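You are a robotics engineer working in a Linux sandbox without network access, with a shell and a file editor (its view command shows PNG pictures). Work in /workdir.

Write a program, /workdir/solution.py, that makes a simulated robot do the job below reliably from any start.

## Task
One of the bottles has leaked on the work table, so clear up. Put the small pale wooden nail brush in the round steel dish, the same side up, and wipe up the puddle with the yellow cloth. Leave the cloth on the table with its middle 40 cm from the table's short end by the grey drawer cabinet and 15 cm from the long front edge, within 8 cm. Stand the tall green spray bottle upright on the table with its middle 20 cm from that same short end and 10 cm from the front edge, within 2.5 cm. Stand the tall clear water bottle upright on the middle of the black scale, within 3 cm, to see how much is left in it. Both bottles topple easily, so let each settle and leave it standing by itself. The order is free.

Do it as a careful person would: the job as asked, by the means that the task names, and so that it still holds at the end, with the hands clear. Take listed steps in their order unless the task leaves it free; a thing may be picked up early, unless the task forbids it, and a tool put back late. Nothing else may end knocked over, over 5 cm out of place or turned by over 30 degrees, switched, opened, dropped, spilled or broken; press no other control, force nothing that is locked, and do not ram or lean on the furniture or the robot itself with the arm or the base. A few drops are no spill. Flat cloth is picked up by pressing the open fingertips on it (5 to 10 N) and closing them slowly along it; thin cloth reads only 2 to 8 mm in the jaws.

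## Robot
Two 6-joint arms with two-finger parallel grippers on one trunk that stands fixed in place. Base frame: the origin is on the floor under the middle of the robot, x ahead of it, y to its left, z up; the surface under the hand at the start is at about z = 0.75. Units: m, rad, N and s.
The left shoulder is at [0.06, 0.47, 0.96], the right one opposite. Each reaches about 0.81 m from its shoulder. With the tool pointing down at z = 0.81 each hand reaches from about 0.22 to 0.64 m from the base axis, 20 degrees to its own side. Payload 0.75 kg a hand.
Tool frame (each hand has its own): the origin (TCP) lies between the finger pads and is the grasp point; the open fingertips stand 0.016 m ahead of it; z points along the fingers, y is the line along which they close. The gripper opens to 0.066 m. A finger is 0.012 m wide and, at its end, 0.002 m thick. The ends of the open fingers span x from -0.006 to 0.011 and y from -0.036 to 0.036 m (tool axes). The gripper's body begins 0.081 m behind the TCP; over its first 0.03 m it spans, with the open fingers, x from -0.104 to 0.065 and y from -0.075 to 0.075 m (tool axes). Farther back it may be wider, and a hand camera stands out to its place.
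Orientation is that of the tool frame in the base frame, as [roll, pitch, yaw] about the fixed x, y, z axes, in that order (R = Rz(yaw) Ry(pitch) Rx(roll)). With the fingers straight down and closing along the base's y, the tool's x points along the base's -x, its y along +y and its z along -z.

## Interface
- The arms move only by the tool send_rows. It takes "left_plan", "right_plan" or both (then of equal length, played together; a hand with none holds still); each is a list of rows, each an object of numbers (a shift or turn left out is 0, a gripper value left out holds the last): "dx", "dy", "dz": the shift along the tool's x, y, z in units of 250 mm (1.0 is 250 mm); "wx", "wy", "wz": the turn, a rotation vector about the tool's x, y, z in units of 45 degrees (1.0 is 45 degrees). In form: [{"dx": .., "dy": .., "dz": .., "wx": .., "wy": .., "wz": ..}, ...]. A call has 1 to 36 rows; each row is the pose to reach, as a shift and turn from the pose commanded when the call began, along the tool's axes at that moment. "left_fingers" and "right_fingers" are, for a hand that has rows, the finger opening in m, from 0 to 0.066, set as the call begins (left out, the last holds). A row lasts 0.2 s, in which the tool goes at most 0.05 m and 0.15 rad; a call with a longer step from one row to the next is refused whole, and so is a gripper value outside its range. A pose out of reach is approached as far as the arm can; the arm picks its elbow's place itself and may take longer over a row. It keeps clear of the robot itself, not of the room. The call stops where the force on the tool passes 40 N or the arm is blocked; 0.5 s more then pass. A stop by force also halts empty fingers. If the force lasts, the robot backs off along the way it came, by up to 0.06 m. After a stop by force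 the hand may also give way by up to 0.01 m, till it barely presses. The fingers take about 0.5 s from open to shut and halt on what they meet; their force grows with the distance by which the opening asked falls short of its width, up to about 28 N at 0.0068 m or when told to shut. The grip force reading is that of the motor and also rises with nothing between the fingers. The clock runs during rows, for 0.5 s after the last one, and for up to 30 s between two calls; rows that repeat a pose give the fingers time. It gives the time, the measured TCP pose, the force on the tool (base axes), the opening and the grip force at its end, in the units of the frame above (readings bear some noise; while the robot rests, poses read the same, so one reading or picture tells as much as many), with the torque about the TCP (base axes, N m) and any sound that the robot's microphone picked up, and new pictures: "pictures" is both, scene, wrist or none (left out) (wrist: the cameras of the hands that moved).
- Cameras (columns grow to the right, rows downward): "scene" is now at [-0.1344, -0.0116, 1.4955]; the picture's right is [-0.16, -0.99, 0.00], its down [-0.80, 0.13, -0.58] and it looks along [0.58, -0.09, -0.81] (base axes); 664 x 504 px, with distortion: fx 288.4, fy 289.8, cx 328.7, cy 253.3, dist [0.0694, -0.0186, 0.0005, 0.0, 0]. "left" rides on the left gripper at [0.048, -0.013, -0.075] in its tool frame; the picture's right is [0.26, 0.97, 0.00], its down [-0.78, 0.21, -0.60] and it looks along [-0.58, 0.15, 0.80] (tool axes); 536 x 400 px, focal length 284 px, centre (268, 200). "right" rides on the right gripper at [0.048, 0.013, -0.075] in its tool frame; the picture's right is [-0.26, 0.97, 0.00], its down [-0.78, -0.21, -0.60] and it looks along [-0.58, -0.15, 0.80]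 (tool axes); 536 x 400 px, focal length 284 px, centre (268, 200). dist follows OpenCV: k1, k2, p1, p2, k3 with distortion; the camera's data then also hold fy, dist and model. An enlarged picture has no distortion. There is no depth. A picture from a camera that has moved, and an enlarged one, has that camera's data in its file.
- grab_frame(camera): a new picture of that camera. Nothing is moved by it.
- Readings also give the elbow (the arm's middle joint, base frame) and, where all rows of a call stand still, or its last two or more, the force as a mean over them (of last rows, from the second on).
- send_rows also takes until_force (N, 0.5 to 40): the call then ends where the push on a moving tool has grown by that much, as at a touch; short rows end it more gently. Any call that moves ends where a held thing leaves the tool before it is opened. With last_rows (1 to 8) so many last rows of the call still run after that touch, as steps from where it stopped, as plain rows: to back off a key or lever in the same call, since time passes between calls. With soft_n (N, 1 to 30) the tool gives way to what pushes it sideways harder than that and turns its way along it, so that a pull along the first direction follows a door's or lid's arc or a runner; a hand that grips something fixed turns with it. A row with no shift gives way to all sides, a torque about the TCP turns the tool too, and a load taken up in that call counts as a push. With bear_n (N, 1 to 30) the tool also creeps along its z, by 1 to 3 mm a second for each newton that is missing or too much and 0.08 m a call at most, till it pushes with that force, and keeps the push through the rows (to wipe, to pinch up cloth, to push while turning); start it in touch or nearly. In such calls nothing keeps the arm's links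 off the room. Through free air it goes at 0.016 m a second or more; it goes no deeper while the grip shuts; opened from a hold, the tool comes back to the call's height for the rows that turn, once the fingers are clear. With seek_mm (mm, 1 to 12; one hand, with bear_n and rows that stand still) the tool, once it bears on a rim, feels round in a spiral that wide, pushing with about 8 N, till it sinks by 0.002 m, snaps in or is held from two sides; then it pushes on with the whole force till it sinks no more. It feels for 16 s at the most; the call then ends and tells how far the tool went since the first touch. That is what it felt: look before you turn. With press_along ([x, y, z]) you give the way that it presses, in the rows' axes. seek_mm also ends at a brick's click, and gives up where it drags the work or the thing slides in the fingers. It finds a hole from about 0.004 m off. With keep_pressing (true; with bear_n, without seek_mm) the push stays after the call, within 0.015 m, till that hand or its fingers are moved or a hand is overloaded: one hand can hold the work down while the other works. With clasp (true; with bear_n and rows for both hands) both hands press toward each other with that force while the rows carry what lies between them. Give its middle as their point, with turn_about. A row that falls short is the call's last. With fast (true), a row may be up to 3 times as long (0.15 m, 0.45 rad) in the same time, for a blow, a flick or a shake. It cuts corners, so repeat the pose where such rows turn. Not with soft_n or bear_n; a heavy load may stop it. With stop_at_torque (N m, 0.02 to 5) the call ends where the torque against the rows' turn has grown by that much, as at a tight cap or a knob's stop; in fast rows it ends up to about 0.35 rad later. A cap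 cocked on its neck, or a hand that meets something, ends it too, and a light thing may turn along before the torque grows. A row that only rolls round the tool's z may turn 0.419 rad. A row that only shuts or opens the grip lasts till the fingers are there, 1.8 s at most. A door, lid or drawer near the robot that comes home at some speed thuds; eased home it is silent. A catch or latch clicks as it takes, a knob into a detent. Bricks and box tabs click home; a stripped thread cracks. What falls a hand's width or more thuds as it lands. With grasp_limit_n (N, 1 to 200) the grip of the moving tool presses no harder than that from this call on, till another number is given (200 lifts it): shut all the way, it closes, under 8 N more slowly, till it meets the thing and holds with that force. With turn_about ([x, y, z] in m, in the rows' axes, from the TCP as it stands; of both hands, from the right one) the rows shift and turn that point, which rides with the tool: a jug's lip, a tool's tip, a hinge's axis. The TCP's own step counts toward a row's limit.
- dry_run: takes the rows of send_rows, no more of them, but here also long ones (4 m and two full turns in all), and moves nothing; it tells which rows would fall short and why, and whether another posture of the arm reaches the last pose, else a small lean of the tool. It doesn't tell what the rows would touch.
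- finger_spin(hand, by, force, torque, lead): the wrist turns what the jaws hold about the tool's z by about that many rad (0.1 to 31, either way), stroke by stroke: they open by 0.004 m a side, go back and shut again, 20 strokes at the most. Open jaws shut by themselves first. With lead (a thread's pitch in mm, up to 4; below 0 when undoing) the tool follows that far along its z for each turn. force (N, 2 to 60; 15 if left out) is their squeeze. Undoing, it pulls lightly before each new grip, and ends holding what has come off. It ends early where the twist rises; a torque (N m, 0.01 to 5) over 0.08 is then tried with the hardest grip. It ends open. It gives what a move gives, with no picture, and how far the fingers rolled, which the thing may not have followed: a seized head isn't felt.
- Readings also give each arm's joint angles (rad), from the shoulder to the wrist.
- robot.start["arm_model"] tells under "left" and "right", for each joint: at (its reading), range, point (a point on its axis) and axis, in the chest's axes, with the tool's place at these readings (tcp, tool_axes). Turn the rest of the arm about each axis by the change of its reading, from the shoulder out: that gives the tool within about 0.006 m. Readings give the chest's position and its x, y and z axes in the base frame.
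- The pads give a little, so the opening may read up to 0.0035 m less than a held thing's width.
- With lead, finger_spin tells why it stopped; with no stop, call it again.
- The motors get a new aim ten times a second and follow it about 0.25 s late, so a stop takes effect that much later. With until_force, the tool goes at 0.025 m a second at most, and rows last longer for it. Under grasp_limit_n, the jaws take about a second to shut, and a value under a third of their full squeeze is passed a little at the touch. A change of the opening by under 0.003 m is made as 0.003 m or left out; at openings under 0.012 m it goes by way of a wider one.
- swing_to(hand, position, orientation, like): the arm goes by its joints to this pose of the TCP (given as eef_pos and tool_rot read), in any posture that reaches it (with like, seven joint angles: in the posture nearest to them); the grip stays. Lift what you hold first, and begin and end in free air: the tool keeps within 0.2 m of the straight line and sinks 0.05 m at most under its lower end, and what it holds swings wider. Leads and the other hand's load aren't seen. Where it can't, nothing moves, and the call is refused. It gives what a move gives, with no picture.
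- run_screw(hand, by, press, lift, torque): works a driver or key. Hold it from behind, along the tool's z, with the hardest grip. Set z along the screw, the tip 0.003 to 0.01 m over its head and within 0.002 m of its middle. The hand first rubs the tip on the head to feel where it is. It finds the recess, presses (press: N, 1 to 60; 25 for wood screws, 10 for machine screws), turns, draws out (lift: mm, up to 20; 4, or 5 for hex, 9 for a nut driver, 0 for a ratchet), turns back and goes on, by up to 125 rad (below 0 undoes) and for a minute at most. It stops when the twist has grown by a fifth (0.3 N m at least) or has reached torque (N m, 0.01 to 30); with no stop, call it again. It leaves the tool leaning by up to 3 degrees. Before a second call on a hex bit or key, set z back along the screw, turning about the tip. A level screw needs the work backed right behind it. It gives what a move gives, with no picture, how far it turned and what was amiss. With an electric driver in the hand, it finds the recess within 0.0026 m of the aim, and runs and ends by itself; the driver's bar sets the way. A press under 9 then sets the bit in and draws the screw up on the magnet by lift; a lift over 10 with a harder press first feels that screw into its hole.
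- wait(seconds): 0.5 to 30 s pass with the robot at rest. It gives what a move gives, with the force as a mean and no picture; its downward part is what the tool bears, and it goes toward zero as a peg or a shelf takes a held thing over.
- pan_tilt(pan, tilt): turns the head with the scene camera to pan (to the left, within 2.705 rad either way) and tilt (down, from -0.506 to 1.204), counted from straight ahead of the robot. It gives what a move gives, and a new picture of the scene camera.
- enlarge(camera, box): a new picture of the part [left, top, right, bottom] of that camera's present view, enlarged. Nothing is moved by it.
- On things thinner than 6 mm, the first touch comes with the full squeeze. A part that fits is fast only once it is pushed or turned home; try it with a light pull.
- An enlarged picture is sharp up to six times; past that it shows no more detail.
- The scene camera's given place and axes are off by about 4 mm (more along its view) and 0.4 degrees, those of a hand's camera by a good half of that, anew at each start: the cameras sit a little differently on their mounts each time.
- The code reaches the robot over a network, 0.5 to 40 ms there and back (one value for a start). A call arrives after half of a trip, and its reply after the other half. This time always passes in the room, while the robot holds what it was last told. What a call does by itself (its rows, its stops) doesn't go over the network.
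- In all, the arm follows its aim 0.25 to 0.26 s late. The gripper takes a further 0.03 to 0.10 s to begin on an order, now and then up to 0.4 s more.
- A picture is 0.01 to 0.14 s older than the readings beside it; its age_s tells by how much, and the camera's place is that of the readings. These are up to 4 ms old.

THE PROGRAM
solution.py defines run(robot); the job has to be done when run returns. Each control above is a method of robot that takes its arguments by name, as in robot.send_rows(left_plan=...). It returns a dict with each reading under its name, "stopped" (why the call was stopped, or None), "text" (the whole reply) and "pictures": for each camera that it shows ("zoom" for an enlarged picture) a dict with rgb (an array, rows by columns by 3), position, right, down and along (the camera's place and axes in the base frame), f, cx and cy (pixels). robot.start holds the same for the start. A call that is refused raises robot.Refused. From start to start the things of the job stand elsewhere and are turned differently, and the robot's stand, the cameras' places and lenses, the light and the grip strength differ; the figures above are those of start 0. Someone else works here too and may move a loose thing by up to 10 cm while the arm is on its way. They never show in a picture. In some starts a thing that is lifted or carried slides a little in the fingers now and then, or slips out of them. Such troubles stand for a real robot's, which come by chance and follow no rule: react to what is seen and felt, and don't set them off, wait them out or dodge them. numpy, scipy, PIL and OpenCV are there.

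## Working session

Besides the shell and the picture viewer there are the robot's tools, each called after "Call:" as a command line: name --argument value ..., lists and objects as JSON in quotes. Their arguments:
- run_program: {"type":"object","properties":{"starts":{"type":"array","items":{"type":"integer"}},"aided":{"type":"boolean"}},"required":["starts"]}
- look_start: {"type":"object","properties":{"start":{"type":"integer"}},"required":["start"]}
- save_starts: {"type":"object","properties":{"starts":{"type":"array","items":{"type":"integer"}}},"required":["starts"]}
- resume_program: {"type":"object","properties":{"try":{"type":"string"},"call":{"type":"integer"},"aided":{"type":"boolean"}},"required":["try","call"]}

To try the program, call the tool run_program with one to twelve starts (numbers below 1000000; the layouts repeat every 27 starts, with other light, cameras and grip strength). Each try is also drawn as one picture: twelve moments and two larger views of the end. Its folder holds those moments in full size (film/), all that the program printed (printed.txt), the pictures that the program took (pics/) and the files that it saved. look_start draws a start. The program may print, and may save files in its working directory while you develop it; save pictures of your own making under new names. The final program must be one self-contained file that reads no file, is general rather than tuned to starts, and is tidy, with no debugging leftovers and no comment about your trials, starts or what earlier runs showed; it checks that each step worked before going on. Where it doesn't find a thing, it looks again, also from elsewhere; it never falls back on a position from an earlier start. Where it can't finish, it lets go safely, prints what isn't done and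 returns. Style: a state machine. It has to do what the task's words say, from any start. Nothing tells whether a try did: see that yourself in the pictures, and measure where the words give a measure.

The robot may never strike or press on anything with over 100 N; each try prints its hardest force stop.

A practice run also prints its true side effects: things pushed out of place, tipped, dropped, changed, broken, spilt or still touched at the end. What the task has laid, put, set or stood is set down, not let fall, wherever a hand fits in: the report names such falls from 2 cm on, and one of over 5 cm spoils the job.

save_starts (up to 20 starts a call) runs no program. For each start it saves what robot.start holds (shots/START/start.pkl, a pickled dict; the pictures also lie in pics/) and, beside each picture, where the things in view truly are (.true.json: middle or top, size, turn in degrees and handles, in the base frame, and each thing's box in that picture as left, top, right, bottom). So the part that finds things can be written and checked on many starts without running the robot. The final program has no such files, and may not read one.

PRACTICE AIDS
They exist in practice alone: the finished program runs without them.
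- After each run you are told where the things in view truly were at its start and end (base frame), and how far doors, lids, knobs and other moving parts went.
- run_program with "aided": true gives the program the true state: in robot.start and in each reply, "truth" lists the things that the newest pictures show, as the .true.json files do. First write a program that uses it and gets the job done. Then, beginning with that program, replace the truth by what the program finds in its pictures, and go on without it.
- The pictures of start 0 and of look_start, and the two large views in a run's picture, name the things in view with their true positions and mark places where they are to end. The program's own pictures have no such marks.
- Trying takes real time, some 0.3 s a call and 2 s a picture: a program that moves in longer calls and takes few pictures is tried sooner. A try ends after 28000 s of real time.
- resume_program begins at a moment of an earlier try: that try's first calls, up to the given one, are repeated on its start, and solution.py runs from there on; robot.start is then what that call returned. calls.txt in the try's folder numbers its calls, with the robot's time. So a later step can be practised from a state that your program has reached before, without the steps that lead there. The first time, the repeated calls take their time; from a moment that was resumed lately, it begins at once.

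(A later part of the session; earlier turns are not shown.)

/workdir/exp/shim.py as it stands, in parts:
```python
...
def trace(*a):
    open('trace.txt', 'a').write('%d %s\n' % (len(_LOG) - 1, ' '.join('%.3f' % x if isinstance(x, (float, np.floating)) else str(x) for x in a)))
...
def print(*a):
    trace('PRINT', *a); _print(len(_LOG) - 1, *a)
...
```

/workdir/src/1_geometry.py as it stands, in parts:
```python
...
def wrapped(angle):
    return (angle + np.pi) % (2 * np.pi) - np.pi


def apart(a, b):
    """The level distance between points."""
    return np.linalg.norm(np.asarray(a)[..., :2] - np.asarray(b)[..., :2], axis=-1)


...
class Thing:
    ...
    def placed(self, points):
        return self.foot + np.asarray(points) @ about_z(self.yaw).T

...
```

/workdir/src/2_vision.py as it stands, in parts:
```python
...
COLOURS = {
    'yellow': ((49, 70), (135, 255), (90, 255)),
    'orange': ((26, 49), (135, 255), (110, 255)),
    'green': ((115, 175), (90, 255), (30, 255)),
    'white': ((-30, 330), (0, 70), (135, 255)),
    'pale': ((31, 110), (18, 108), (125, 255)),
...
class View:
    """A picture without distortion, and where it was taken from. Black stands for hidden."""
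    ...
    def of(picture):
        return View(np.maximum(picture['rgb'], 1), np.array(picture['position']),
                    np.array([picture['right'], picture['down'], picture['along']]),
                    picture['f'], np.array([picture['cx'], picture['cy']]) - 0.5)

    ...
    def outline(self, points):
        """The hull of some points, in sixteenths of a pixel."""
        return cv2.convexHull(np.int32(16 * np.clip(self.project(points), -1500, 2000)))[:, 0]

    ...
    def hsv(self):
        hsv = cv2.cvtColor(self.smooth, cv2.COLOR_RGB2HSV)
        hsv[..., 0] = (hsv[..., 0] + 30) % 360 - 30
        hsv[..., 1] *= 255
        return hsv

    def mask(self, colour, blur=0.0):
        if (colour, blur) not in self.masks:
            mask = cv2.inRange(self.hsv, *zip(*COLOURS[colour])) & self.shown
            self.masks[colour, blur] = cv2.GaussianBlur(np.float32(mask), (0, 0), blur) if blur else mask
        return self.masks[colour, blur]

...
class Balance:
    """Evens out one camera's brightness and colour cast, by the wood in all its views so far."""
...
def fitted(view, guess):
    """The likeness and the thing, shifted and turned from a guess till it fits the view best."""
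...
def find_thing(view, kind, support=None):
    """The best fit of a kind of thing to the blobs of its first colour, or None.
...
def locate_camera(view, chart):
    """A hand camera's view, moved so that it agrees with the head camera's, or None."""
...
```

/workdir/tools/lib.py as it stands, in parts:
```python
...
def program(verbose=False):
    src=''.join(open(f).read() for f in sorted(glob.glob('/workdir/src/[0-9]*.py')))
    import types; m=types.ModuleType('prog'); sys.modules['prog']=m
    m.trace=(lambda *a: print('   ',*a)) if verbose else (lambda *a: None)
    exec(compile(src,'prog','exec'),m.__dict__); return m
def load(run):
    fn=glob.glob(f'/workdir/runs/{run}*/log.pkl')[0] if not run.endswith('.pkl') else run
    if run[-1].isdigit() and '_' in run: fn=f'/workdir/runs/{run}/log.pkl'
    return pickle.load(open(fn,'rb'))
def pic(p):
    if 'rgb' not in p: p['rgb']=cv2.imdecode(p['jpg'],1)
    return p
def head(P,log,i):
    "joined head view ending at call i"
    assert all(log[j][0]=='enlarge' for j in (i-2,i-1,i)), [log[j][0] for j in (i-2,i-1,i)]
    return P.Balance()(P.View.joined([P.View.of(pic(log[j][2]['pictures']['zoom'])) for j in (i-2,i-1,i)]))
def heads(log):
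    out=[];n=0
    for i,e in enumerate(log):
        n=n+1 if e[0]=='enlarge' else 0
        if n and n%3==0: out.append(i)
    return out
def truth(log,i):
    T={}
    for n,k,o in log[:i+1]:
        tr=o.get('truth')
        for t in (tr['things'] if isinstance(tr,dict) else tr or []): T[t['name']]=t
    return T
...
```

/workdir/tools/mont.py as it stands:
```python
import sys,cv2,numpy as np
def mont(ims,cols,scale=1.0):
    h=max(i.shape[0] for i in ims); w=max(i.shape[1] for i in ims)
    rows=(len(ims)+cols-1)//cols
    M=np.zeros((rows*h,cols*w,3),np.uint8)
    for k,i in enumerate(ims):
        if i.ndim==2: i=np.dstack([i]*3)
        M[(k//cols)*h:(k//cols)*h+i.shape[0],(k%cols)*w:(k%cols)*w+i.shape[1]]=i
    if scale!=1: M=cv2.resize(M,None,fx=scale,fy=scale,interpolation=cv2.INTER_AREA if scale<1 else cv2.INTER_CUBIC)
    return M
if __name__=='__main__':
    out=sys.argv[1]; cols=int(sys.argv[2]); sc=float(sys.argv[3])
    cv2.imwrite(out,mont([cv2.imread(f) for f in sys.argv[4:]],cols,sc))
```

```bash
cd /workdir && cat tools/build.py tools/lib.py tools/sub.py tools/tr.sh tools/pics.py exp/shim.py tools/t_find.py; ls tools runs
```

```text
import sys,glob,ast
src=''.join(open(f).read() for f in sorted(glob.glob('/workdir/src/[0-9]*.py')))
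if 'final' in sys.argv:
    lines=src.split('\n'); drop=set()
    for n in ast.walk(ast.parse(src)):
        if isinstance(n,ast.Expr) and isinstance(n.value,ast.Call) and getattr(n.value.func,'id','')=='trace': drop|=set(range(n.lineno-1,n.end_lineno))
    src='\n'.join(l for i,l in enumerate(lines) if i not in drop)
else:
    src+=open('/workdir/exp/shim.py').read()+''.join(open(f).read() for f in sys.argv[1:])
compile(src,'solution.py','exec'); open('/workdir/solution.py','w').write(src); print(len(src.split('\n')),'lines')
import sys,glob,pickle,numpy as np,cv2
sys.path.insert(0,'/workdir/tools')
from mont import mont
def program(verbose=False):
    src=''.join(open(f).read() for f in sorted(glob.glob('/workdir/src/[0-9]*.py')))
    import types; m=types.ModuleType('prog'); sys.modules['prog']=m
    m.trace=(lambda *a: print('   ',*a)) if verbose else (lambda *a: None)
    exec(compile(src,'prog','exec'),m.__dict__); return m
def load(run):
    fn=glob.glob(f'/workdir/runs/{run}*/log.pkl')[0] if not run.endswith('.pkl') else run
    if run[-1].isdigit() and '_' in run: fn=f'/workdir/runs/{run}/log.pkl'
    return pickle.load(open(fn,'rb'))
def pic(p):
    if 'rgb' not in p: p['rgb']=cv2.imdecode(p['jpg'],1)
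    return p
def head(P,log,i):
    "joined head view ending at call i"
    assert all(log[j][0]=='enlarge' for j in (i-2,i-1,i)), [log[j][0] for j in (i-2,i-1,i)]
    return P.Balance()(P.View.joined([P.View.of(pic(log[j][2]['pictures']['zoom'])) for j in (i-2,i-1,i)]))
def heads(log):
    out=[];n=0
    for i,e in enumerate(log):
        n=n+1 if e[0]=='enlarge' else 0
        if n and n%3==0: out.append(i)
    return out
def truth(log,i):
    T={}
    for n,k,o in log[:i+1]:
        tr=o.get('truth')
        for t in (tr['things'] if isinstance(tr,dict) else tr or []): T[t['name']]=t
    return T
def save(name,rgb): cv2.imwrite(f'/workdir/v/{name}.png',np.ascontiguousarray(rgb[...,::-1]))
def sub(f,a,b,n=1):
    s=open(f).read(); assert s.count(a)==n,(f,a,s.count(a)); open(f,'w').write(s.replace(a,b))
def between(f,a,b,new):
    "replace from a (inclusive) up to b (exclusive)"
    s=open(f).read(); assert s.count(a)==1,(a,s.count(a)); i=s.index(a); j=s.index(b,i+1) if b else len(s); open(f,'w').write(s[:i]+new+s[j:])
G,V,A,PL,J=['/workdir/src/'+x for x in ('1_geometry.py','2_vision.py','3_arm.py','4_plan.py','5_job.py')]
#!/bin/bash
# run from to [exclude pattern]
awk -v a=$2 -v b=$3 '$1>=a && $1<=b' /workdir/runs/$1/trace.txt | grep -Ev "${4:-marks|find|things|edge}" | cut -c1-${5:-170}
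import sys; sys.path.insert(0,'/workdir/tools')
from lib import *
# run cams cols scale [from to | i,j,k]
log=load(sys.argv[1])
sel=range(int(sys.argv[5]),int(sys.argv[6])+1) if len(sys.argv)>6 else [int(x) for x in sys.argv[5].split(',')] if len(sys.argv)>5 else range(1,9999)
ims=[]
for i,e in enumerate(log):
    if i not in sel: continue
    for c,p in e[2].get('pictures',{}).items():
        if c in sys.argv[2].split(','):
            im=pic(p)['rgb'][...,::-1].copy(); cv2.putText(im,str(i),(5,25),0,0.9,(255,255,0),2); ims.append(im)
cv2.imwrite('/workdir/v/a.png',mont(ims,int(sys.argv[3]),float(sys.argv[4])))


# ---- development shim
import pickle as _pickle, time as _time
_LOG, _TRACE, _T = [], [], {}
np.set_printoptions(precision=4, suppress=True, linewidth=250, legacy='1.25')
def trace(*a):
    open('trace.txt', 'a').write('%d %s\n' % (len(_LOG) - 1, ' '.join('%.3f' % x if isinstance(x, (float, np.floating)) else str(x) for x in a)))
def _packed(p):
    return {k: v for k, v in p.items() if k != 'rgb'} | {'jpg': cv2.imencode('.jpg', p['rgb'], [cv2.IMWRITE_JPEG_QUALITY, 95, cv2.IMWRITE_JPEG_SAMPLING_FACTOR, cv2.IMWRITE_JPEG_SAMPLING_FACTOR_444])[1]}
_call = Link.__call__
def _logged(self, control, **k):
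    o = _call(self, control, **k)
    d = {a: b for a, b in o.items() if a != 'text'}
    d['pictures'] = {c: _packed(p) for c, p in o.get('pictures', {}).items()}
    _LOG.append((control, k, d))
    if o.get('stopped'): trace('STOPPED', o['stopped'])
    snd = [l for l in o.get('text', '').splitlines() if 'sound' in l.lower() or 'heard' in l.lower()]
    if snd: trace('SOUND', snd)
    tr = o.get('truth')
    for t in (tr['things'] if isinstance(tr, dict) else tr or []):
        if t['name'] in ('soot brush', 'surface cleaner', 'water bottle', 'yellow wiping cloth', 'kitchen scale', 'dish'):
            c = np.array(t.get('centre', t.get('top')))
            if t['name'] not in _T or np.linalg.norm(c - _T[t['name']]) > 0.0025:
                _T[t['name']] = c; trace('TRUTH', t['name'], c, t.get('yaw'), t.get('tilt'), t.get('foot_top_z'))
    return o
Link.__call__ = _logged
_print = print
def print(*a):
    trace('PRINT', *a); _print(len(_LOG) - 1, *a)
def run(robot):
    _LOG.append(('start', {}, dict(robot.start))); t0 = _time.process_time()
    try:
        Job(robot).run()
    finally:
        import resource; trace('cpu', _time.process_time() - t0, 'rss MB', resource.getrusage(resource.RUSAGE_SELF).ru_maxrss // 1024)
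        for e in _LOG:
            for p in e[2].get('pictures', {}).values():
                if 'rgb' in p: p['jpg'] = cv2.imencode('.jpg', p.pop('rgb'), [cv2.IMWRITE_JPEG_QUALITY, 97, cv2.IMWRITE_JPEG_SAMPLING_FACTOR, cv2.IMWRITE_JPEG_SAMPLING_FACTOR_444])[1]
        _pickle.dump(_LOG, open('log.pkl', 'wb'))
# all surveys of the logs: scores and errors of what the head finds
import sys,glob,re; sys.path.insert(0,'/workdir/tools')
from lib import *
P=program(); np.set_printoptions(precision=0,suppress=True,linewidth=200)
class R: Refused=Exception
NAMES={P.WATER:'water bottle',P.SPRAY:'surface cleaner',P.BRUSH:'soot brush',P.DISH:'dish',P.SCALE:'kitchen scale'}
S={}
def tr(*a):
    if a[0]=='find': S[a[1]]=a[2]
P.trace=tr
for fn in sorted(f for a in sys.argv[1:] for f in glob.glob(f'/workdir/runs/{a}*/log.pkl')):
    log=load(fn); name=fn.split('/')[-2]; R.start=log[0][2]
    idx=[int(l.split()[0]) for l in open(fn[:-7]+'trace.txt') if ' state survey' in l]; hs=heads(log)
    idx=[next(h for h in hs if h>i) for i in idx if i<hs[-1]]
    for h in (idx[0],idx[len(idx)//2],idx[-1]):
        J=P.Job(R); J.chart=head(P,log,h); J.find_things(J.chart); T=truth(log,h); s=''
        off=np.mean([J.things[k].foot[:2]-np.array(T[NAMES[k]].get('centre',T[NAMES[k]].get('top')))[:2] for k in (P.SCALE,) if k in J.things and NAMES[k] in T] or [[0,0]],axis=0)
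        for k,n in NAMES.items():
            t=J.things.get(k); e=np.linalg.norm(t.foot[:2]-off-np.array(T[n].get('centre',T[n].get('top')))[:2])*1e3 if t and n in T else -1
            s+=' %s %.2f %s'%(k.name[:2],S[k.name],'--' if not t else '%2.0f'%e)
        print(name[:3],name[9:],h,s,'cl',0 if J.cloth is None else len(J.cloth)*4//100,'pud',0 if J.puddle is None else len(J.puddle)//100,flush=True)
runs:
002_start1
004_start0
005_start0
006_start109
006_start110
006_start111
006_start112
006_start113
006_start114
006_start115
006_start116
006_start125
006_start127
006_start130
006_start132
007_start7
008_start7
009_start7
010_start7
011_start0
011_start1
011_start109
011_start12
011_start17
011_start19
011_start22
011_start23
011_start24
011_start3
011_start4
011_start6
012_start24
013_start24
014_start0
014_start22
014_start23
014_start24
015_start200
015_start202
015_start203
015_start204
015_start207
015_start209
015_start23
015_start24

tools:
build.py
col.py
common.py
data.py
fric.py
kin.py
lib.py
loc_test.py
meas.py
mont.py
moved.py
pics.py
play.py
show1.py
slides.py
starts.py
sub.py
t_all.py
t_dims.py
t_edge.py
t_find.py
t_hand.py
t_plan.py
t_pud.py
t_sag.py
t_scene.py
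t_x.py
tab.py
tr.sh
```

```bash
cd /workdir && grep -E "things|move |PRINT|refit|table" runs/015_start203/trace.txt | cut -c1-420 | head -70; cat tools/starts.py; ls shots | wc -l
```

```text
8 table Table(corner=array([0.268, 0.508, 0.75 ]), inward=0.0)
18 things {'dish': (array([0.618, 0.42 , 0.75 ]), 0.0), 'brush': (array([ 0.3611, -0.0792,  0.75  ]), 89.88438036017106), 'scale': (array([1.3256, 0.9147, 0.75  ]), 164.77810005032566), 'spray bottle': (array([0.4189, 0.0035, 0.75  ]), 2.2938441548871173), 'water bottle': (array([ 0.4384, -0.0848,  0.75  ]), 0.0)}
18 move spray bottle left [0.4279 0.0038 0.957 ] 0.040 0.550 [0.377  0.3084 0.957 ] 0.040 2 1.308
26 refit 0.766 [-2.5123  1.7537  0.    ] 0.098
30 refit 0.697 [-1.1085 -0.2925  0.    ] -1.106
124 things {'dish': (array([0.618, 0.42 , 0.75 ]), 0.0), 'brush': (array([0.4545, 0.2707, 0.75  ]), 22.934641365650265), 'scale': (array([0.3266, 0.5633, 0.75  ]), 50.02546553671081), 'water bottle': (array([ 0.4389, -0.0841,  0.75  ]), 0.0), 'spray bottle': (array([0.3639, 0.3149, 0.75  ]), 9.570608738151131)}
124 move water bottle right [ 0.4389 -0.0841  0.955 ] 1.047 0.550 [0.412 0.072 0.955] 1.047 2 0.988
131 refit 0.677 [0.8758 4.3656 0.    ] 0.000
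134 refit 0.726 [-0.5378 -1.0235  0.    ] 0.000
199 things {'dish': (array([0.618, 0.42 , 0.75 ]), 0.0), 'brush': (array([0.4579, 0.2731, 0.75  ]), 22.383837135679943), 'scale': (array([1.2711, 1.1816, 0.75  ]), -10.35010834206051), 'spray bottle': (array([0.3665, 0.3126, 0.75  ]), 10.3777133471509), 'water bottle': (array([0.4123, 0.0739, 0.75  ]), 0.0)}
199 move spray bottle left [0.3753 0.3142 0.957 ] 0.181 0.000 [0.3729 0.4096 0.957 ] 0.181 2 0.055
206 refit 0.567 [ 0.9173 -0.8901  0.    ] -8.325
209 refit 0.715 [-3.5664 -1.2578  0.    ] 0.998
211 refit 0.675 [-2.1535 -0.268   0.    ] 0.924
264 things {'dish': (array([0.618, 0.42 , 0.75 ]), 0.0), 'brush': (array([0.4556, 0.27  , 0.75  ]), 26.56972362571102), 'scale': (array([1.365 , 0.9597, 0.75  ]), 167.67398595178798), 'water bottle': (array([0.5888, 0.1361, 0.75  ]), 0.0), 'spray bottle': (array([0.3579, 0.4106, 0.75  ]), 39.38797668762701)}
264 move brush left [0.4556 0.27   0.775 ] 0.464 0.000 [0.618 0.42  0.789] 0.464 2 0.369
271 refit 0.957 [2.2708 2.2723 0.    ] 1.168
275 refit 0.959 [ 0.7286 -0.5632  0.    ] -0.020
351 things {'dish': (array([0.618, 0.42 , 0.75 ]), 0.0), 'scale': (array([ 0.4082, -0.247 ,  0.75  ]), 0.10165353541759031), 'water bottle': (array([0.4096, 0.0708, 0.75  ]), 0.0), 'spray bottle': (array([0.3608, 0.4071, 0.75  ]), 391.47117243978175), 'brush': (array([0.6125, 0.4222, 0.764 ]), 27.45423425233864)}
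351 move water bottle right [0.4096 0.0708 0.955 ] 1.047 0.550 [ 0.484 -0.096  0.955] 1.047 2 0.965
358 refit 0.639 [3.4133 6.1713 0.    ] 0.000
362 refit 0.665 [-3.4093 -5.3981  0.    ] 0.000
364 refit 0.666 [2.9734 2.9006 0.    ] 0.000
366 refit 0.669 [-0.0213  0.7585  0.    ] 0.000
379 PRINT carry: the right arm was stopped: stopped in row 3 (right hand): the force on the tool passed its limit at 40 N (the readings are from after the stop); the commanded pose is now the measured one
402 things {'dish': (array([0.62, 0.42, 0.75]), 0.0), 'scale': (array([0.2365, 0.6614, 0.75  ]), 93.06448524659174), 'spray bottle': (array([0.3605, 0.4095, 0.75  ]), 8.87985777937712), 'brush': (array([0.612 , 0.4219, 0.764 ]), 26.036219425634407), 'water bottle': (array([0.4029, 0.0686, 0.75  ]), 0.0)}
402 move water bottle left [0.4029 0.0686 0.955 ] -0.524 0.150 [0.2371 0.6494 0.973 ] 0.076 3 0.333
409 refit 0.769 [0.3029 0.0154 0.    ] 0.000
413 refit 0.782 [-0.7118 -0.0013  0.    ] 0.000
548 PRINT set_down: the left hand finds nothing to bear on
593 things {'dish': (array([0.618, 0.42 , 0.75 ]), 0.0), 'scale': (array([1.3107, 0.9134, 0.75  ]), -17.60450207229667), 'spray bottle': (array([0.3615, 0.4095, 0.75  ]), 366.25167733352356), 'brush': (array([0.6112, 0.4225, 0.764 ]), 26.892517138512048), 'water bottle': (array([0.4102, 0.0509, 0.75  ]), 0.0)}
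593 move spray bottle left [0.3704 0.4104 0.957 ] 0.109 0.000 [0.377 0.309 0.957] 0.109 2 0.042
600 refit 0.525 [0.5953 2.4408 0.    ] 2.964
603 refit 0.760 [-2.4816 -4.2343  0.    ] 13.534
605 refit 0.582 [-0.0525 -0.6751  0.    ] 14.620
605 PRINT approach: the spray bottle is no longer where it was
624 things {'dish': (array([0.618, 0.42 , 0.75 ]), 0.0), 'scale': (array([0.9446, 1.4504, 0.75  ]), 13.49347875587539), 'spray bottle': (array([0.3774, 0.4196, 0.75  ]), 195.27483667066048), 'brush': (array([0.612 , 0.4216, 0.764 ]), 20.74031351271124), 'water bottle': (array([0.4101, 0.0504, 0.75  ]), 0.0)}
624 move spray bottle left [0.3687 0.4172 0.957 ] 0.267 0.000 [0.3593 0.3056 0.957 ] 0.267 2 0.078
631 refit 0.463 [-0.2562  1.2677  0.    ] 12.752
634 refit 0.484 [-13.6137  -6.4089   0.    ] 16.371
634 PRINT approach: the spray bottle is no longer where it was
653 things {'dish': (array([0.618, 0.42 , 0.75 ]), 0.0), 'scale': (array([1.4025, 0.9804, 0.75  ]), -12.42553482901472), 'spray bottle': (array([0.359 , 0.4093, 0.75  ]), 31.6806394781958), 'brush': (array([0.6131, 0.4244, 0.764 ]), 26.779958048599486), 'water bottle': (array([0.4101, 0.0499, 0.75  ]), 0.0)}
653 move spray bottle left [0.3666 0.414  0.957 ] 0.553 0.000 [0.3767 0.3103 0.957 ] 0.253 2 0.151
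660 refit 0.527 [4.1045 2.9565 0.    ] -21.746
660 PRINT approach: the spray bottle is no longer where it was
679 things {'dish': (array([0.618, 0.42 , 0.75 ]), 0.0), 'scale': (array([1.3262, 0.9182, 0.75  ]), 164.72818305446694), 'spray bottle': (array([0.3616, 0.409 , 0.75  ]), 370.20625758817715), 'brush': (array([0.6116, 0.4231, 0.764 ]), 26.27464971428049), 'water bottle': (array([0.4111, 0.0501, 0.75  ]), 0.0)}
679 move spray bottle left [0.3705 0.4106 0.957 ] 0.178 0.000 [0.3769 0.3096 0.957 ] 0.178 2 0.055
686 refit 0.552 [0.5619 2.3336 0.    ] -1.342
688 refit 0.727 [-5.0306 -2.585   0.    ] 15.022
688 PRINT approach: the spray bottle is no longer where it was
707 things {'dish': (array([0.618, 0.42 , 0.75 ]), 0.0), 'scale': (array([1.3466, 0.9353, 0.75  ]), -14.771410783716341), 'spray bottle': (array([0.3587, 0.4102, 0.75  ]), 32.04754942501044), 'brush': (array([0.6119, 0.4227, 0.764 ]), 25.706301962043987), 'water bottle': (array([0.4102, 0.0506, 0.75  ]), 0.0)}
707 move spray bottle left [0.3663 0.415  0.957 ] 0.559 0.000 [0.3767 0.3103 0.957 ] 0.259 2 0.152
714 refit 0.541 [2.8029 1.7203 0.    ] -23.163
714 PRINT approach: the spray bottle is no longer where it was
733 things {'dish': (array([0.62, 0.42, 0.75]), 0.0), 'scale': (array([1.3086, 0.9024, 0.75  ]), 162.14761479613028), 'spray bottle': (array([0.3578, 0.41  , 0.75  ]), 34.413276642148375), 'brush': (array([0.6109, 0.423 , 0.764 ]), 26.587979745605125), 'water bottle': (array([0.4098, 0.0509, 0.75  ]), 0.0)}
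734 PRINT Not done: the spray bottle is not in its place; the water bottle is not in its place; the cloth is not in its place; the puddle is not wiped up.
import sys,glob,json,pickle; sys.path.insert(0,'/workdir/tools')
from lib import *
def starts():
    for d in sorted(glob.glob('/workdir/shots/*/start.pkl'),key=lambda f:int(f.split('/')[-2])):
        yield int(d.split('/')[-2]),pickle.load(open(d,'rb')),d[:-9]
def undist(P,p):
    p=dict(p)
    if 'dist' in p:
        K=np.array([[p['f'],0,p['cx']-.5],[0,p.get('fy',p['f']),p['cy']-.5],[0,0,1]]); K2=K.copy(); K2[1,1]=K[0,0]
        p['rgb']=cv2.undistort(p['rgb'],K,np.array(p['dist'],float),None,K2)
    return p
100
```

```bash
cd /workdir && cat > tools/t_white.py <<'EOF'
import sys; sys.path.insert(0,'/workdir/tools')
from lib import *
P=program()
def handviews(run):
    "balanced raw hand views of a log, by call"
    log=load(run); B={s:P.Balance() for s in ('left','right')}; out={}
    for i,e in enumerate(log):
        if e[0]=='grab_frame':
            s=e[1]['camera']; out[i]=B[s](P.View.of(pic(e[2]['pictures'][s])))
    return log,out
if __name__=='__main__':
    log,hv=handviews('015_start203'); ims=[]
    for i in (600,603,605,631,660,30):
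        v=hv[i]; V=np.uint8(np.clip(v.hsv[...,2],0,255)); S=np.uint8(np.clip(v.hsv[...,1]*3,0,255))
        ims+=[v.rgb[...,::-1].copy(),cv2.applyColorMap(V,cv2.COLORMAP_TURBO),cv2.cvtColor(255*v.mask('white'),cv2.COLOR_GRAY2BGR)]
    cv2.imwrite('v/a.png',mont(ims,6,0.55))
EOF
python tools/t_white.py
```

```text
(no output)
```

View /workdir/v/a.png

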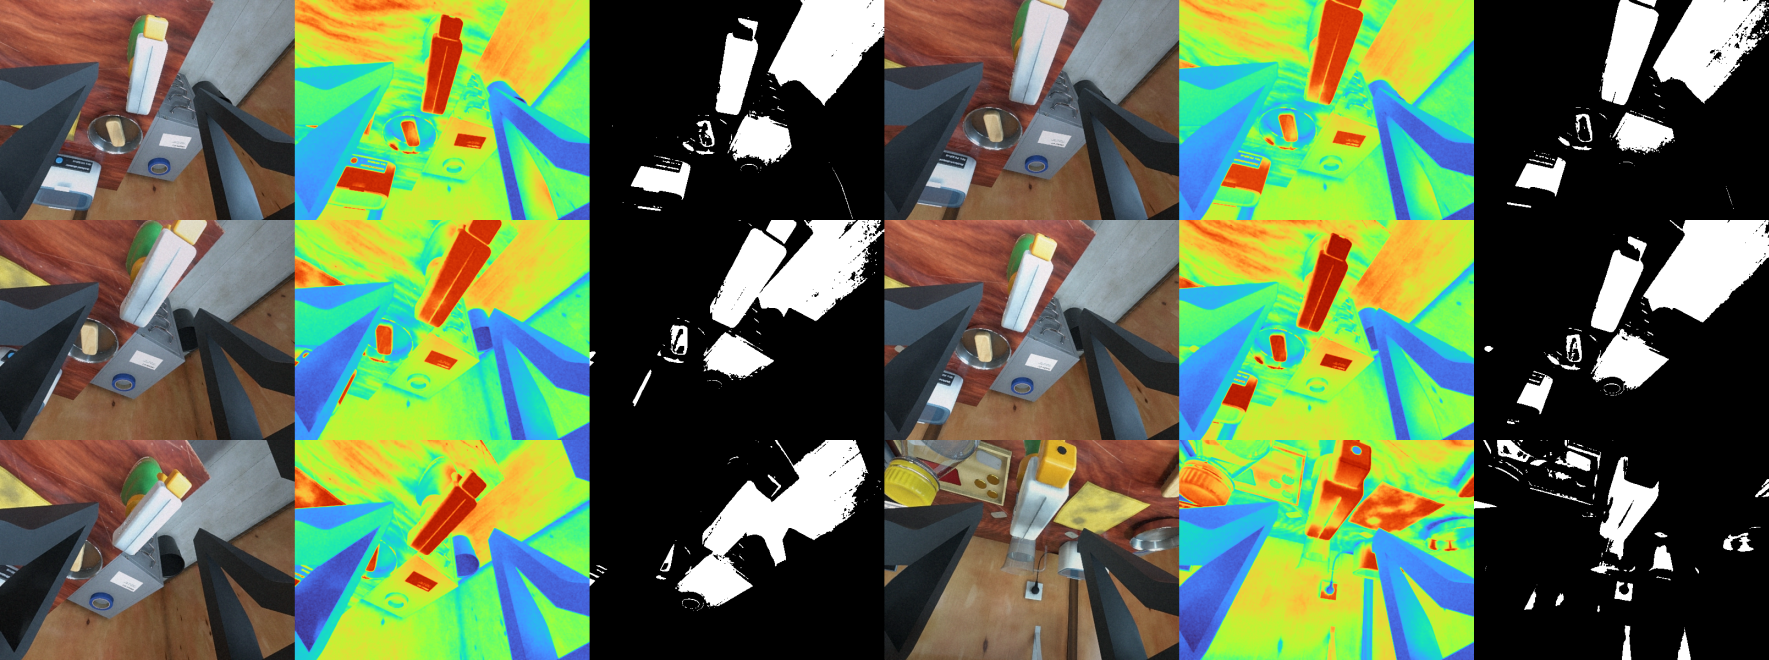

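```bash
cd /workdir && cat > tools/t_white2.py <<'EOF'
import sys; sys.path.insert(0,'/workdir/tools')
from t_white import *
import pickle,os
np.set_printoptions(precision=1,suppress=True,linewidth=200)
def cases(run):
    log,hv=handviews(run); lines=[l.split() for l in open(f'runs/{run}/trace.txt')]
    hs=heads(log); surveys=[next((h for h in hs if h>int(l[0])),None) for l in lines if l[1:3]==['state','survey']]
    surveys=[s for s in surveys if s]; out=[]; cur=None; charts={}
    for h in surveys:
        T=truth(log,h).get('surface cleaner')
        charts[h]=head(P,log,h)
        if T: out.append(('head',h,charts[h],T))
    for l in lines:
        if l[1]=='move': cur=l[2]
        if l[1] in('refit','last') and cur=='spray':
            i=int(l[0]); ch=charts[max(s for s in surveys if s<i)]
            v=P.locate_camera(hv[i],ch)
            if v: out.append((l[1],i,v,truth(log,i)['surface cleaner']))
    return [(a,i,(v.rgb,v.position,v.axes,v.focal,v.centre),T) for a,i,v,T in out]
if __name__=='__main__':
    from multiprocessing import Pool
    runs=sorted(r for r in os.listdir('runs') if r[:3] in sys.argv[1:])
    with Pool(4) as p: C=dict(zip(runs,p.map(cases,runs)))
    pickle.dump(C,open('/tmp/white.pkl','wb'))
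    for r in C: print(r,len(C[r]),C[r][0][3])
EOF
nproc; free -g; time python tools/t_white2.py 014 015
```

```text
2
               total        used        free      shared  buff/cache   available
Mem:               3           0           3           0           0           3
Swap:              0           0           0
014_start0 11 {'name': 'surface cleaner', 'centre': [0.37, -0.065, 0.862], 'size': [0.099, 0.052, 0.225], 'yaw': 0.0, 'tilt': 0, 'foot_top_z': [0.75, 0.975]}
014_start22 13 {'name': 'surface cleaner', 'centre': [0.381, 0.091, 0.862], 'size': [0.099, 0.052, 0.225], 'yaw': 0.0, 'tilt': 0, 'foot_top_z': [0.75, 0.975]}
014_start23 22 {'name': 'surface cleaner', 'centre': [0.494, 0.084, 0.862], 'size': [0.099, 0.052, 0.225], 'yaw': 0.0, 'tilt': 0, 'foot_top_z': [0.75, 0.975]}
014_start24 4 {'name': 'surface cleaner', 'centre': [0.419, -0.057, 0.862], 'size': [0.099, 0.052, 0.225], 'yaw': 0.0, 'tilt': 0, 'foot_top_z': [0.75, 0.975]}
015_start200 12 {'name': 'surface cleaner', 'centre': [0.341, -0.03, 0.862], 'size': [0.099, 0.052, 0.225], 'yaw': 0.0, 'tilt': 0, 'foot_top_z': [0.75, 0.975]}
015_start202 9 {'name': 'surface cleaner', 'centre': [0.481, 0.041, 0.862], 'size': [0.099, 0.052, 0.225], 'yaw': 0.0, 'tilt': 0, 'foot_top_z': [0.75, 0.975]}
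015_start203 28 {'name': 'surface cleaner', 'centre': [0.421, 0.011, 0.862], 'size': [0.099, 0.052, 0.225], 'yaw': 0.0, 'tilt': 0, 'foot_top_z': [0.75, 0.975]}
015_start204 11 {'name': 'surface cleaner', 'centre': [0.435, -0.046, 0.862], 'size': [0.099, 0.052, 0.225], 'yaw': 0.0, 'tilt': 0, 'foot_top_z': [0.75, 0.975]}
015_start207 12 {'name': 'surface cleaner', 'centre': [0.406, 0.113, 0.862], 'size': [0.099, 0.052, 0.225], 'yaw': 0.0, 'tilt': 0, 'foot_top_z': [0.75, 0.975]}
015_start209 8 {'name': 'surface cleaner', 'centre': [0.414, 0.057, 0.862], 'size': [0.099, 0.052, 0.225], 'yaw': 0.0, 'tilt': 0, 'foot_top_z': [0.75, 0.975]}
015_start23 8 {'name': 'surface cleaner', 'centre': [0.494, 0.084, 0.862], 'size': [0.099, 0.052, 0.225], 'yaw': 0.0, 'tilt': 0, 'foot_top_z': [0.75, 0.975]}
015_start24 11 {'name': 'surface cleaner', 'centre': [0.419, -0.057, 0.862], 'size': [0.099, 0.052, 0.225], 'yaw': 0.0, 'tilt': 0, 'foot_top_z': [0.75, 0.975]}
real	0m30.441s
user	0m52.279s
sys	0m5.434s
```

```bash
cd /workdir && cat > tools/t_white3.py <<'EOF'
import sys; sys.path.insert(0,'/workdir/tools')
from lib import *
P=program(); np.set_printoptions(precision=1,suppress=True,linewidth=200)
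C=pickle.load(open('/tmp/white.pkl','rb')); ths=[int(a) for a in sys.argv[1:] if a.isdigit()]; R={}
for r in C:
    for a,i,v,T in C[r]:
        row=''
        for th in ths:
            P.COLOURS['white']=((-30,330),(0,70),(th,255)); view=P.View(*v)
            c=np.array([*T['centre'][:2],0.75]); yaw=np.radians(T['yaw'])
            if a=='head':
                S=[]; P.trace=lambda *x:S.append(x[-1]); t=P.find_thing(view,P.SPRAY); s=S[-1]
            else: s,t=P.fitted(view,P.Thing(P.SPRAY,c+[0.002,-0.002,0],yaw+0.05))
            e=(np.nan,np.nan) if t is None else (P.apart(t.foot,c)*1e3,np.degrees(P.wrapped(t.yaw-yaw)))
            R.setdefault((a,th),[]).append((s,*e)); row+=' | %.2f %4.1f %6.1f'%(s,*e)
        if 'v' in sys.argv or max(abs(R[a,th][-1][2]) for th in ths)>6 or np.isnan([R[a,th][-1][2] for th in ths]).any(): print(r[4:],a,i,T['yaw'],row)
for k in sorted(R):
    x=np.array(R[k]); print(k,len(x),'score min/10/50 %.2f %.2f %.2f'%tuple(np.percentile(x[:,0],[0,10,50])),'pos',np.nanpercentile(x[:,1],[50,90,100]),'yaw',np.nanpercentile(abs(x[:,2]),[50,90,100]),'miss',np.isnan(x[:,1]).sum())
EOF
time python tools/t_white3.py 135 170 190 205
```

```text
start22 head 158 -13.0  | 0.67  6.1    2.9 | 0.70  5.7    3.5 | 0.70  6.6    6.2 | 0.70  7.1    9.5
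start22 refit 81 0.0  | 0.74  2.1   12.0 | 0.77  2.1   11.8 | 0.78  3.8   12.9 | 0.80  3.8   14.6
start22 last 83 0.0  | 0.74  6.6    7.5 | 0.77  4.5    7.5 | 0.78  7.7    8.1 | 0.80 15.7    8.9
start22 refit 167 -13.0  | 0.67  2.6   12.1 | 0.72  2.3   11.4 | 0.73  3.6   11.9 | 0.74  2.8   11.8
start22 last 169 -13.0  | 0.72 13.6    7.3 | 0.75 11.1    7.2 | 0.75  9.1    7.4 | 0.75 13.2    8.0
start23 refit 239 0.0  | 0.85 32.6   18.3 | 0.85 32.6   18.3 | 0.85 32.6   18.3 | 0.85 32.6   18.3
start23 refit 257 0.0  | 0.82 23.5    9.2 | 0.82 23.5    9.2 | 0.82 23.5    9.2 | 0.82 23.5    9.2
start23 refit 270 0.0  | 0.83 22.1    6.3 | 0.83 22.1    6.3 | 0.83 22.1    6.3 | 0.83 22.1    6.3
start23 refit 283 0.0  | 0.84 21.1    6.6 | 0.84 21.1    6.6 | 0.84 21.1    6.6 | 0.84 21.1    6.6
start23 refit 309 0.0  | 0.76 19.8   14.6 | 0.76 19.8   14.6 | 0.76 19.8   14.6 | 0.76 19.8   14.6
start200 head 235 1.0  | 0.65  4.4    3.6 | 0.58 21.7 -168.2 | 0.59 22.3 -167.8 | 0.69  4.2    6.1
start200 head 315 2.0  | 0.65  5.1    3.2 | 0.65  5.7    5.5 | 0.66  5.4    6.6 | 0.66  5.5    6.4
start200 last 159 0.0  | 0.76  3.2   10.5 | 0.78  6.1    2.1 | 0.75  6.2   16.8 | 0.69  6.7   17.3
start200 last 248 1.0  | 0.66 22.8   26.2 | 0.68 25.5   26.3 | 0.69 25.4   26.3 | 0.70 25.6   26.2
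start202 head 180 -2.0  | 0.70  1.9    2.4 | 0.71  3.3    7.7 | 0.70  4.0    9.6 | 0.70  4.1   10.4
start202 head 195 -2.0  | 0.70  1.7    2.7 | 0.71  3.4    7.5 | 0.70  3.6   10.2 | 0.70  3.6   10.3
start202 head 289 -2.0  | 0.67  3.0    5.6 | 0.70  4.1    7.8 | 0.70  4.3   11.4 | 0.70  4.4   11.5
start202 head 330 -2.0  | 0.67  2.7    4.7 | 0.70  4.2    7.1 | 0.70  4.1   10.0 | 0.70  4.1   11.5
start202 last 89 0.0  | 0.59  4.4    5.5 | 0.59  4.3    5.6 | 0.54  4.3    9.1 | 0.59 15.2   22.9
start203 head 253 9.0  | 0.63  9.8    7.5 | 0.64  9.0   10.2 | 0.65  9.3   10.1 | 0.65  9.5   10.3
start203 head 337 9.0  | 0.64  9.5    9.4 | 0.65  9.5    9.3 | 0.65  8.8   10.4 | 0.65  9.2   10.0
start203 head 390 9.0  | 0.64 10.6    8.4 | 0.65 10.2   10.3 | 0.65 10.4   10.4 | 0.65  9.9   11.5
start203 head 582 9.0  | 0.62  9.6    8.4 | 0.63  9.4    9.5 | 0.64  9.4   10.4 | 0.64  9.0   10.3
start203 head 613 9.0  | 0.62  9.4    8.0 | 0.64  9.5    9.6 | 0.64  9.4   10.3 | 0.64  9.5   10.2
start203 head 642 9.0  | 0.62 10.0    7.6 | 0.63  9.2    9.5 | 0.64  9.4   10.4 | 0.64  9.0   10.9
start203 head 668 9.0  | 0.62  9.8    8.0 | 0.63  9.6    9.4 | 0.64  9.4   10.3 | 0.64  9.1   10.3
start203 head 696 9.0  | 0.62 10.0    8.1 | 0.63  9.3    9.1 | 0.64  9.1   10.2 | 0.64  9.4   10.3
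start203 head 722 9.0  | 0.62  9.5    8.4 | 0.64  9.2    9.5 | 0.64  9.2   10.2 | 0.64  9.9   10.9
start203 refit 30 0.0  | 0.75  9.4    1.2 | 0.77  8.4    3.8 | 0.69  7.9    4.2 | 0.60  5.5    9.5
start203 last 33 0.0  | 0.70  6.2    1.0 | 0.66  1.9    8.2 | 0.63  3.8    4.2 | 0.62  3.8    3.9
start203 refit 209 2.0  | 0.58 15.1   20.2 | 0.60 16.5   20.2 | 0.69 35.2   20.3 | 0.71 31.2   20.4
start203 refit 211 2.0  | 0.61 26.8   20.2 | 0.63 30.5   20.9 | 0.69 40.6   21.0 | 0.71 30.4   21.0
start203 last 214 2.0  | 0.38  9.3   18.4 | 0.39  9.3   16.7 | 0.40  9.1   17.3 | 0.57 48.6   18.2
start203 refit 603 9.0  | 0.75 11.2   15.3 | 0.76 12.9   15.9 | 0.76 12.3   18.6 | 0.76 13.5   19.8
start203 refit 605 9.0  | 0.49 16.1   15.7 | 0.60 17.3    7.3 | 0.68 16.7    8.3 | 0.68 16.4   10.8
start203 refit 634 9.0  | 0.51 11.9    4.6 | 0.60 13.8    5.4 | 0.73 13.4    6.0 | 0.73 13.5    6.2
start203 refit 686 9.0  | 0.50 11.3   12.3 | 0.52  9.8   13.9 | 0.52  8.8   14.7 | 0.52  8.2   14.4
start203 refit 688 9.0  | 0.73 12.9   15.2 | 0.76 13.7   16.8 | 0.76 14.2   18.3 | 0.76 14.7   18.5
start204 last 225 18.0  | 0.66  8.8    8.3 | 0.69  8.0    9.3 | 0.59  7.9   11.0 | 0.53  8.2   12.0
start207 head 124 -34.0  | 0.68  3.0    3.3 | 0.69  5.1    8.0 | 0.73  5.5    8.3 | 0.71  5.5    8.7
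start207 head 189 -34.0  | 0.68  3.2    2.7 | 0.71  3.8    4.5 | 0.72  4.8    8.4 | 0.71  4.8    8.6
start207 head 265 -32.0  | 0.62  4.8    5.8 | 0.64  4.6    3.9 | 0.64  6.6    8.4 | 0.65  9.2   12.3
start207 refit 80 0.0  | 0.61  1.9    0.3 | 0.62  1.9    0.4 | 0.70 18.7    8.6 | 0.72 20.2    8.5
start207 last 84 0.0  | 0.50  4.1    6.4 | 0.51  4.1    1.7 | 0.50  5.2   12.3 | 0.52  3.8    2.5
start207 refit 198 -34.0  | 0.57  1.4    0.0 | 0.56 12.5   11.3 | 0.58 12.7   12.6 | 0.59 11.9   11.5
start23 last 164 0.0  | 0.63 13.2    9.7 | 0.67 15.8   14.8 | 0.67 19.5   21.0 | 0.69 20.7   23.5
start24 last 244 52.0  | 0.59  3.3   12.6 | 0.66  7.2    1.9 | 0.65  7.1    2.2 | 0.65  7.2    1.9
('head', 135) 84 score min/10/50 0.62 0.63 0.71 pos [ 7.3 11.8 11.8] yaw [0.9 7.  9.4] miss 0
('head', 170) 84 score min/10/50 0.58 0.64 0.74 pos [ 7.7 11.8 21.7] yaw [  1.3   9.2 168.2] miss 0
('head', 190) 84 score min/10/50 0.59 0.64 0.74 pos [ 7.4 12.7 22.3] yaw [  1.3  10.2 167.8] miss 0
('head', 205) 84 score min/10/50 0.63 0.65 0.74 pos [ 7.5 12.7 13.2] yaw [ 1.3 10.3 12.3] miss 0
('last', 135) 14 score min/10/50 0.38 0.49 0.66 pos [ 5.8 13.5 22.8] yaw [ 7.4 16.6 26.2] miss 0
('last', 170) 14 score min/10/50 0.39 0.51 0.67 pos [ 5.8 14.4 25.5] yaw [ 6.4 16.1 26.3] miss 0
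('last', 190) 14 score min/10/50 0.40 0.51 0.66 pos [ 6.7 16.4 25.4] yaw [ 8.6 19.9 26.3] miss 0
('last', 205) 14 score min/10/50 0.52 0.54 0.66 pos [ 7.7 24.1 48.6] yaw [ 8.4 23.3 26.2] miss 0
('refit', 135) 51 score min/10/50 0.49 0.52 0.65 pos [ 7.  20.4 32.6] yaw [ 2.  15.2 20.2] miss 0
('refit', 170) 51 score min/10/50 0.52 0.56 0.66 pos [ 7.  20.4 32.6] yaw [ 2.  14.6 20.9] miss 0
('refit', 190) 51 score min/10/50 0.52 0.58 0.69 pos [ 7.  21.1 40.6] yaw [ 2.1 14.7 21. ] miss 0
('refit', 205) 51 score min/10/50 0.49 0.58 0.71 pos [ 6.5 21.1 32.6] yaw [ 2.4 14.6 21. ] miss 0
real	1m56.316s
user	1m52.307s
sys	0m3.769s
```

```bash
cd /workdir && cat > tools/t_white4.py <<'EOF'
import sys; sys.path.insert(0,'/workdir/tools')
from lib import *
P=program(); np.set_printoptions(precision=1,suppress=True,linewidth=200)
C=pickle.load(open('/tmp/white.pkl','rb')); ims=[]
def draw(im,view,t,col):
    for c,pts in t.kind.parts: cv2.polylines(im,[view.outline(t.placed(pts))],True,col,1,cv2.LINE_AA,4)
for r,k in [('014_start22',81),('014_start22',167),('015_start203',209),('015_start203',603),('015_start203',686),('015_start200',248),('015_start207',80),('015_start203',30),('014_start23',257)]:
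    a,i,v,T=next(c for c in C[r] if c[1]==k); view=P.View(*v); im=view.rgb[...,::-1].copy()
    t0=P.Thing(P.SPRAY,np.array([*T['centre'][:2],0.75]),np.radians(T['yaw'])); s,t=P.fitted(view,t0)
    draw(im,view,t0,(0,255,0)); draw(im,view,t,(255,0,255)); cv2.putText(im,f'{r[4:]} {k} {s:.2f} {np.degrees(t.yaw-t0.yaw):.0f}',(5,390),0,0.7,(255,255,0),2); ims.append(im)
cv2.imwrite('v/a.png',mont(ims,3,1.0))
EOF
python tools/t_white4.py
```

```text
(no output)
```

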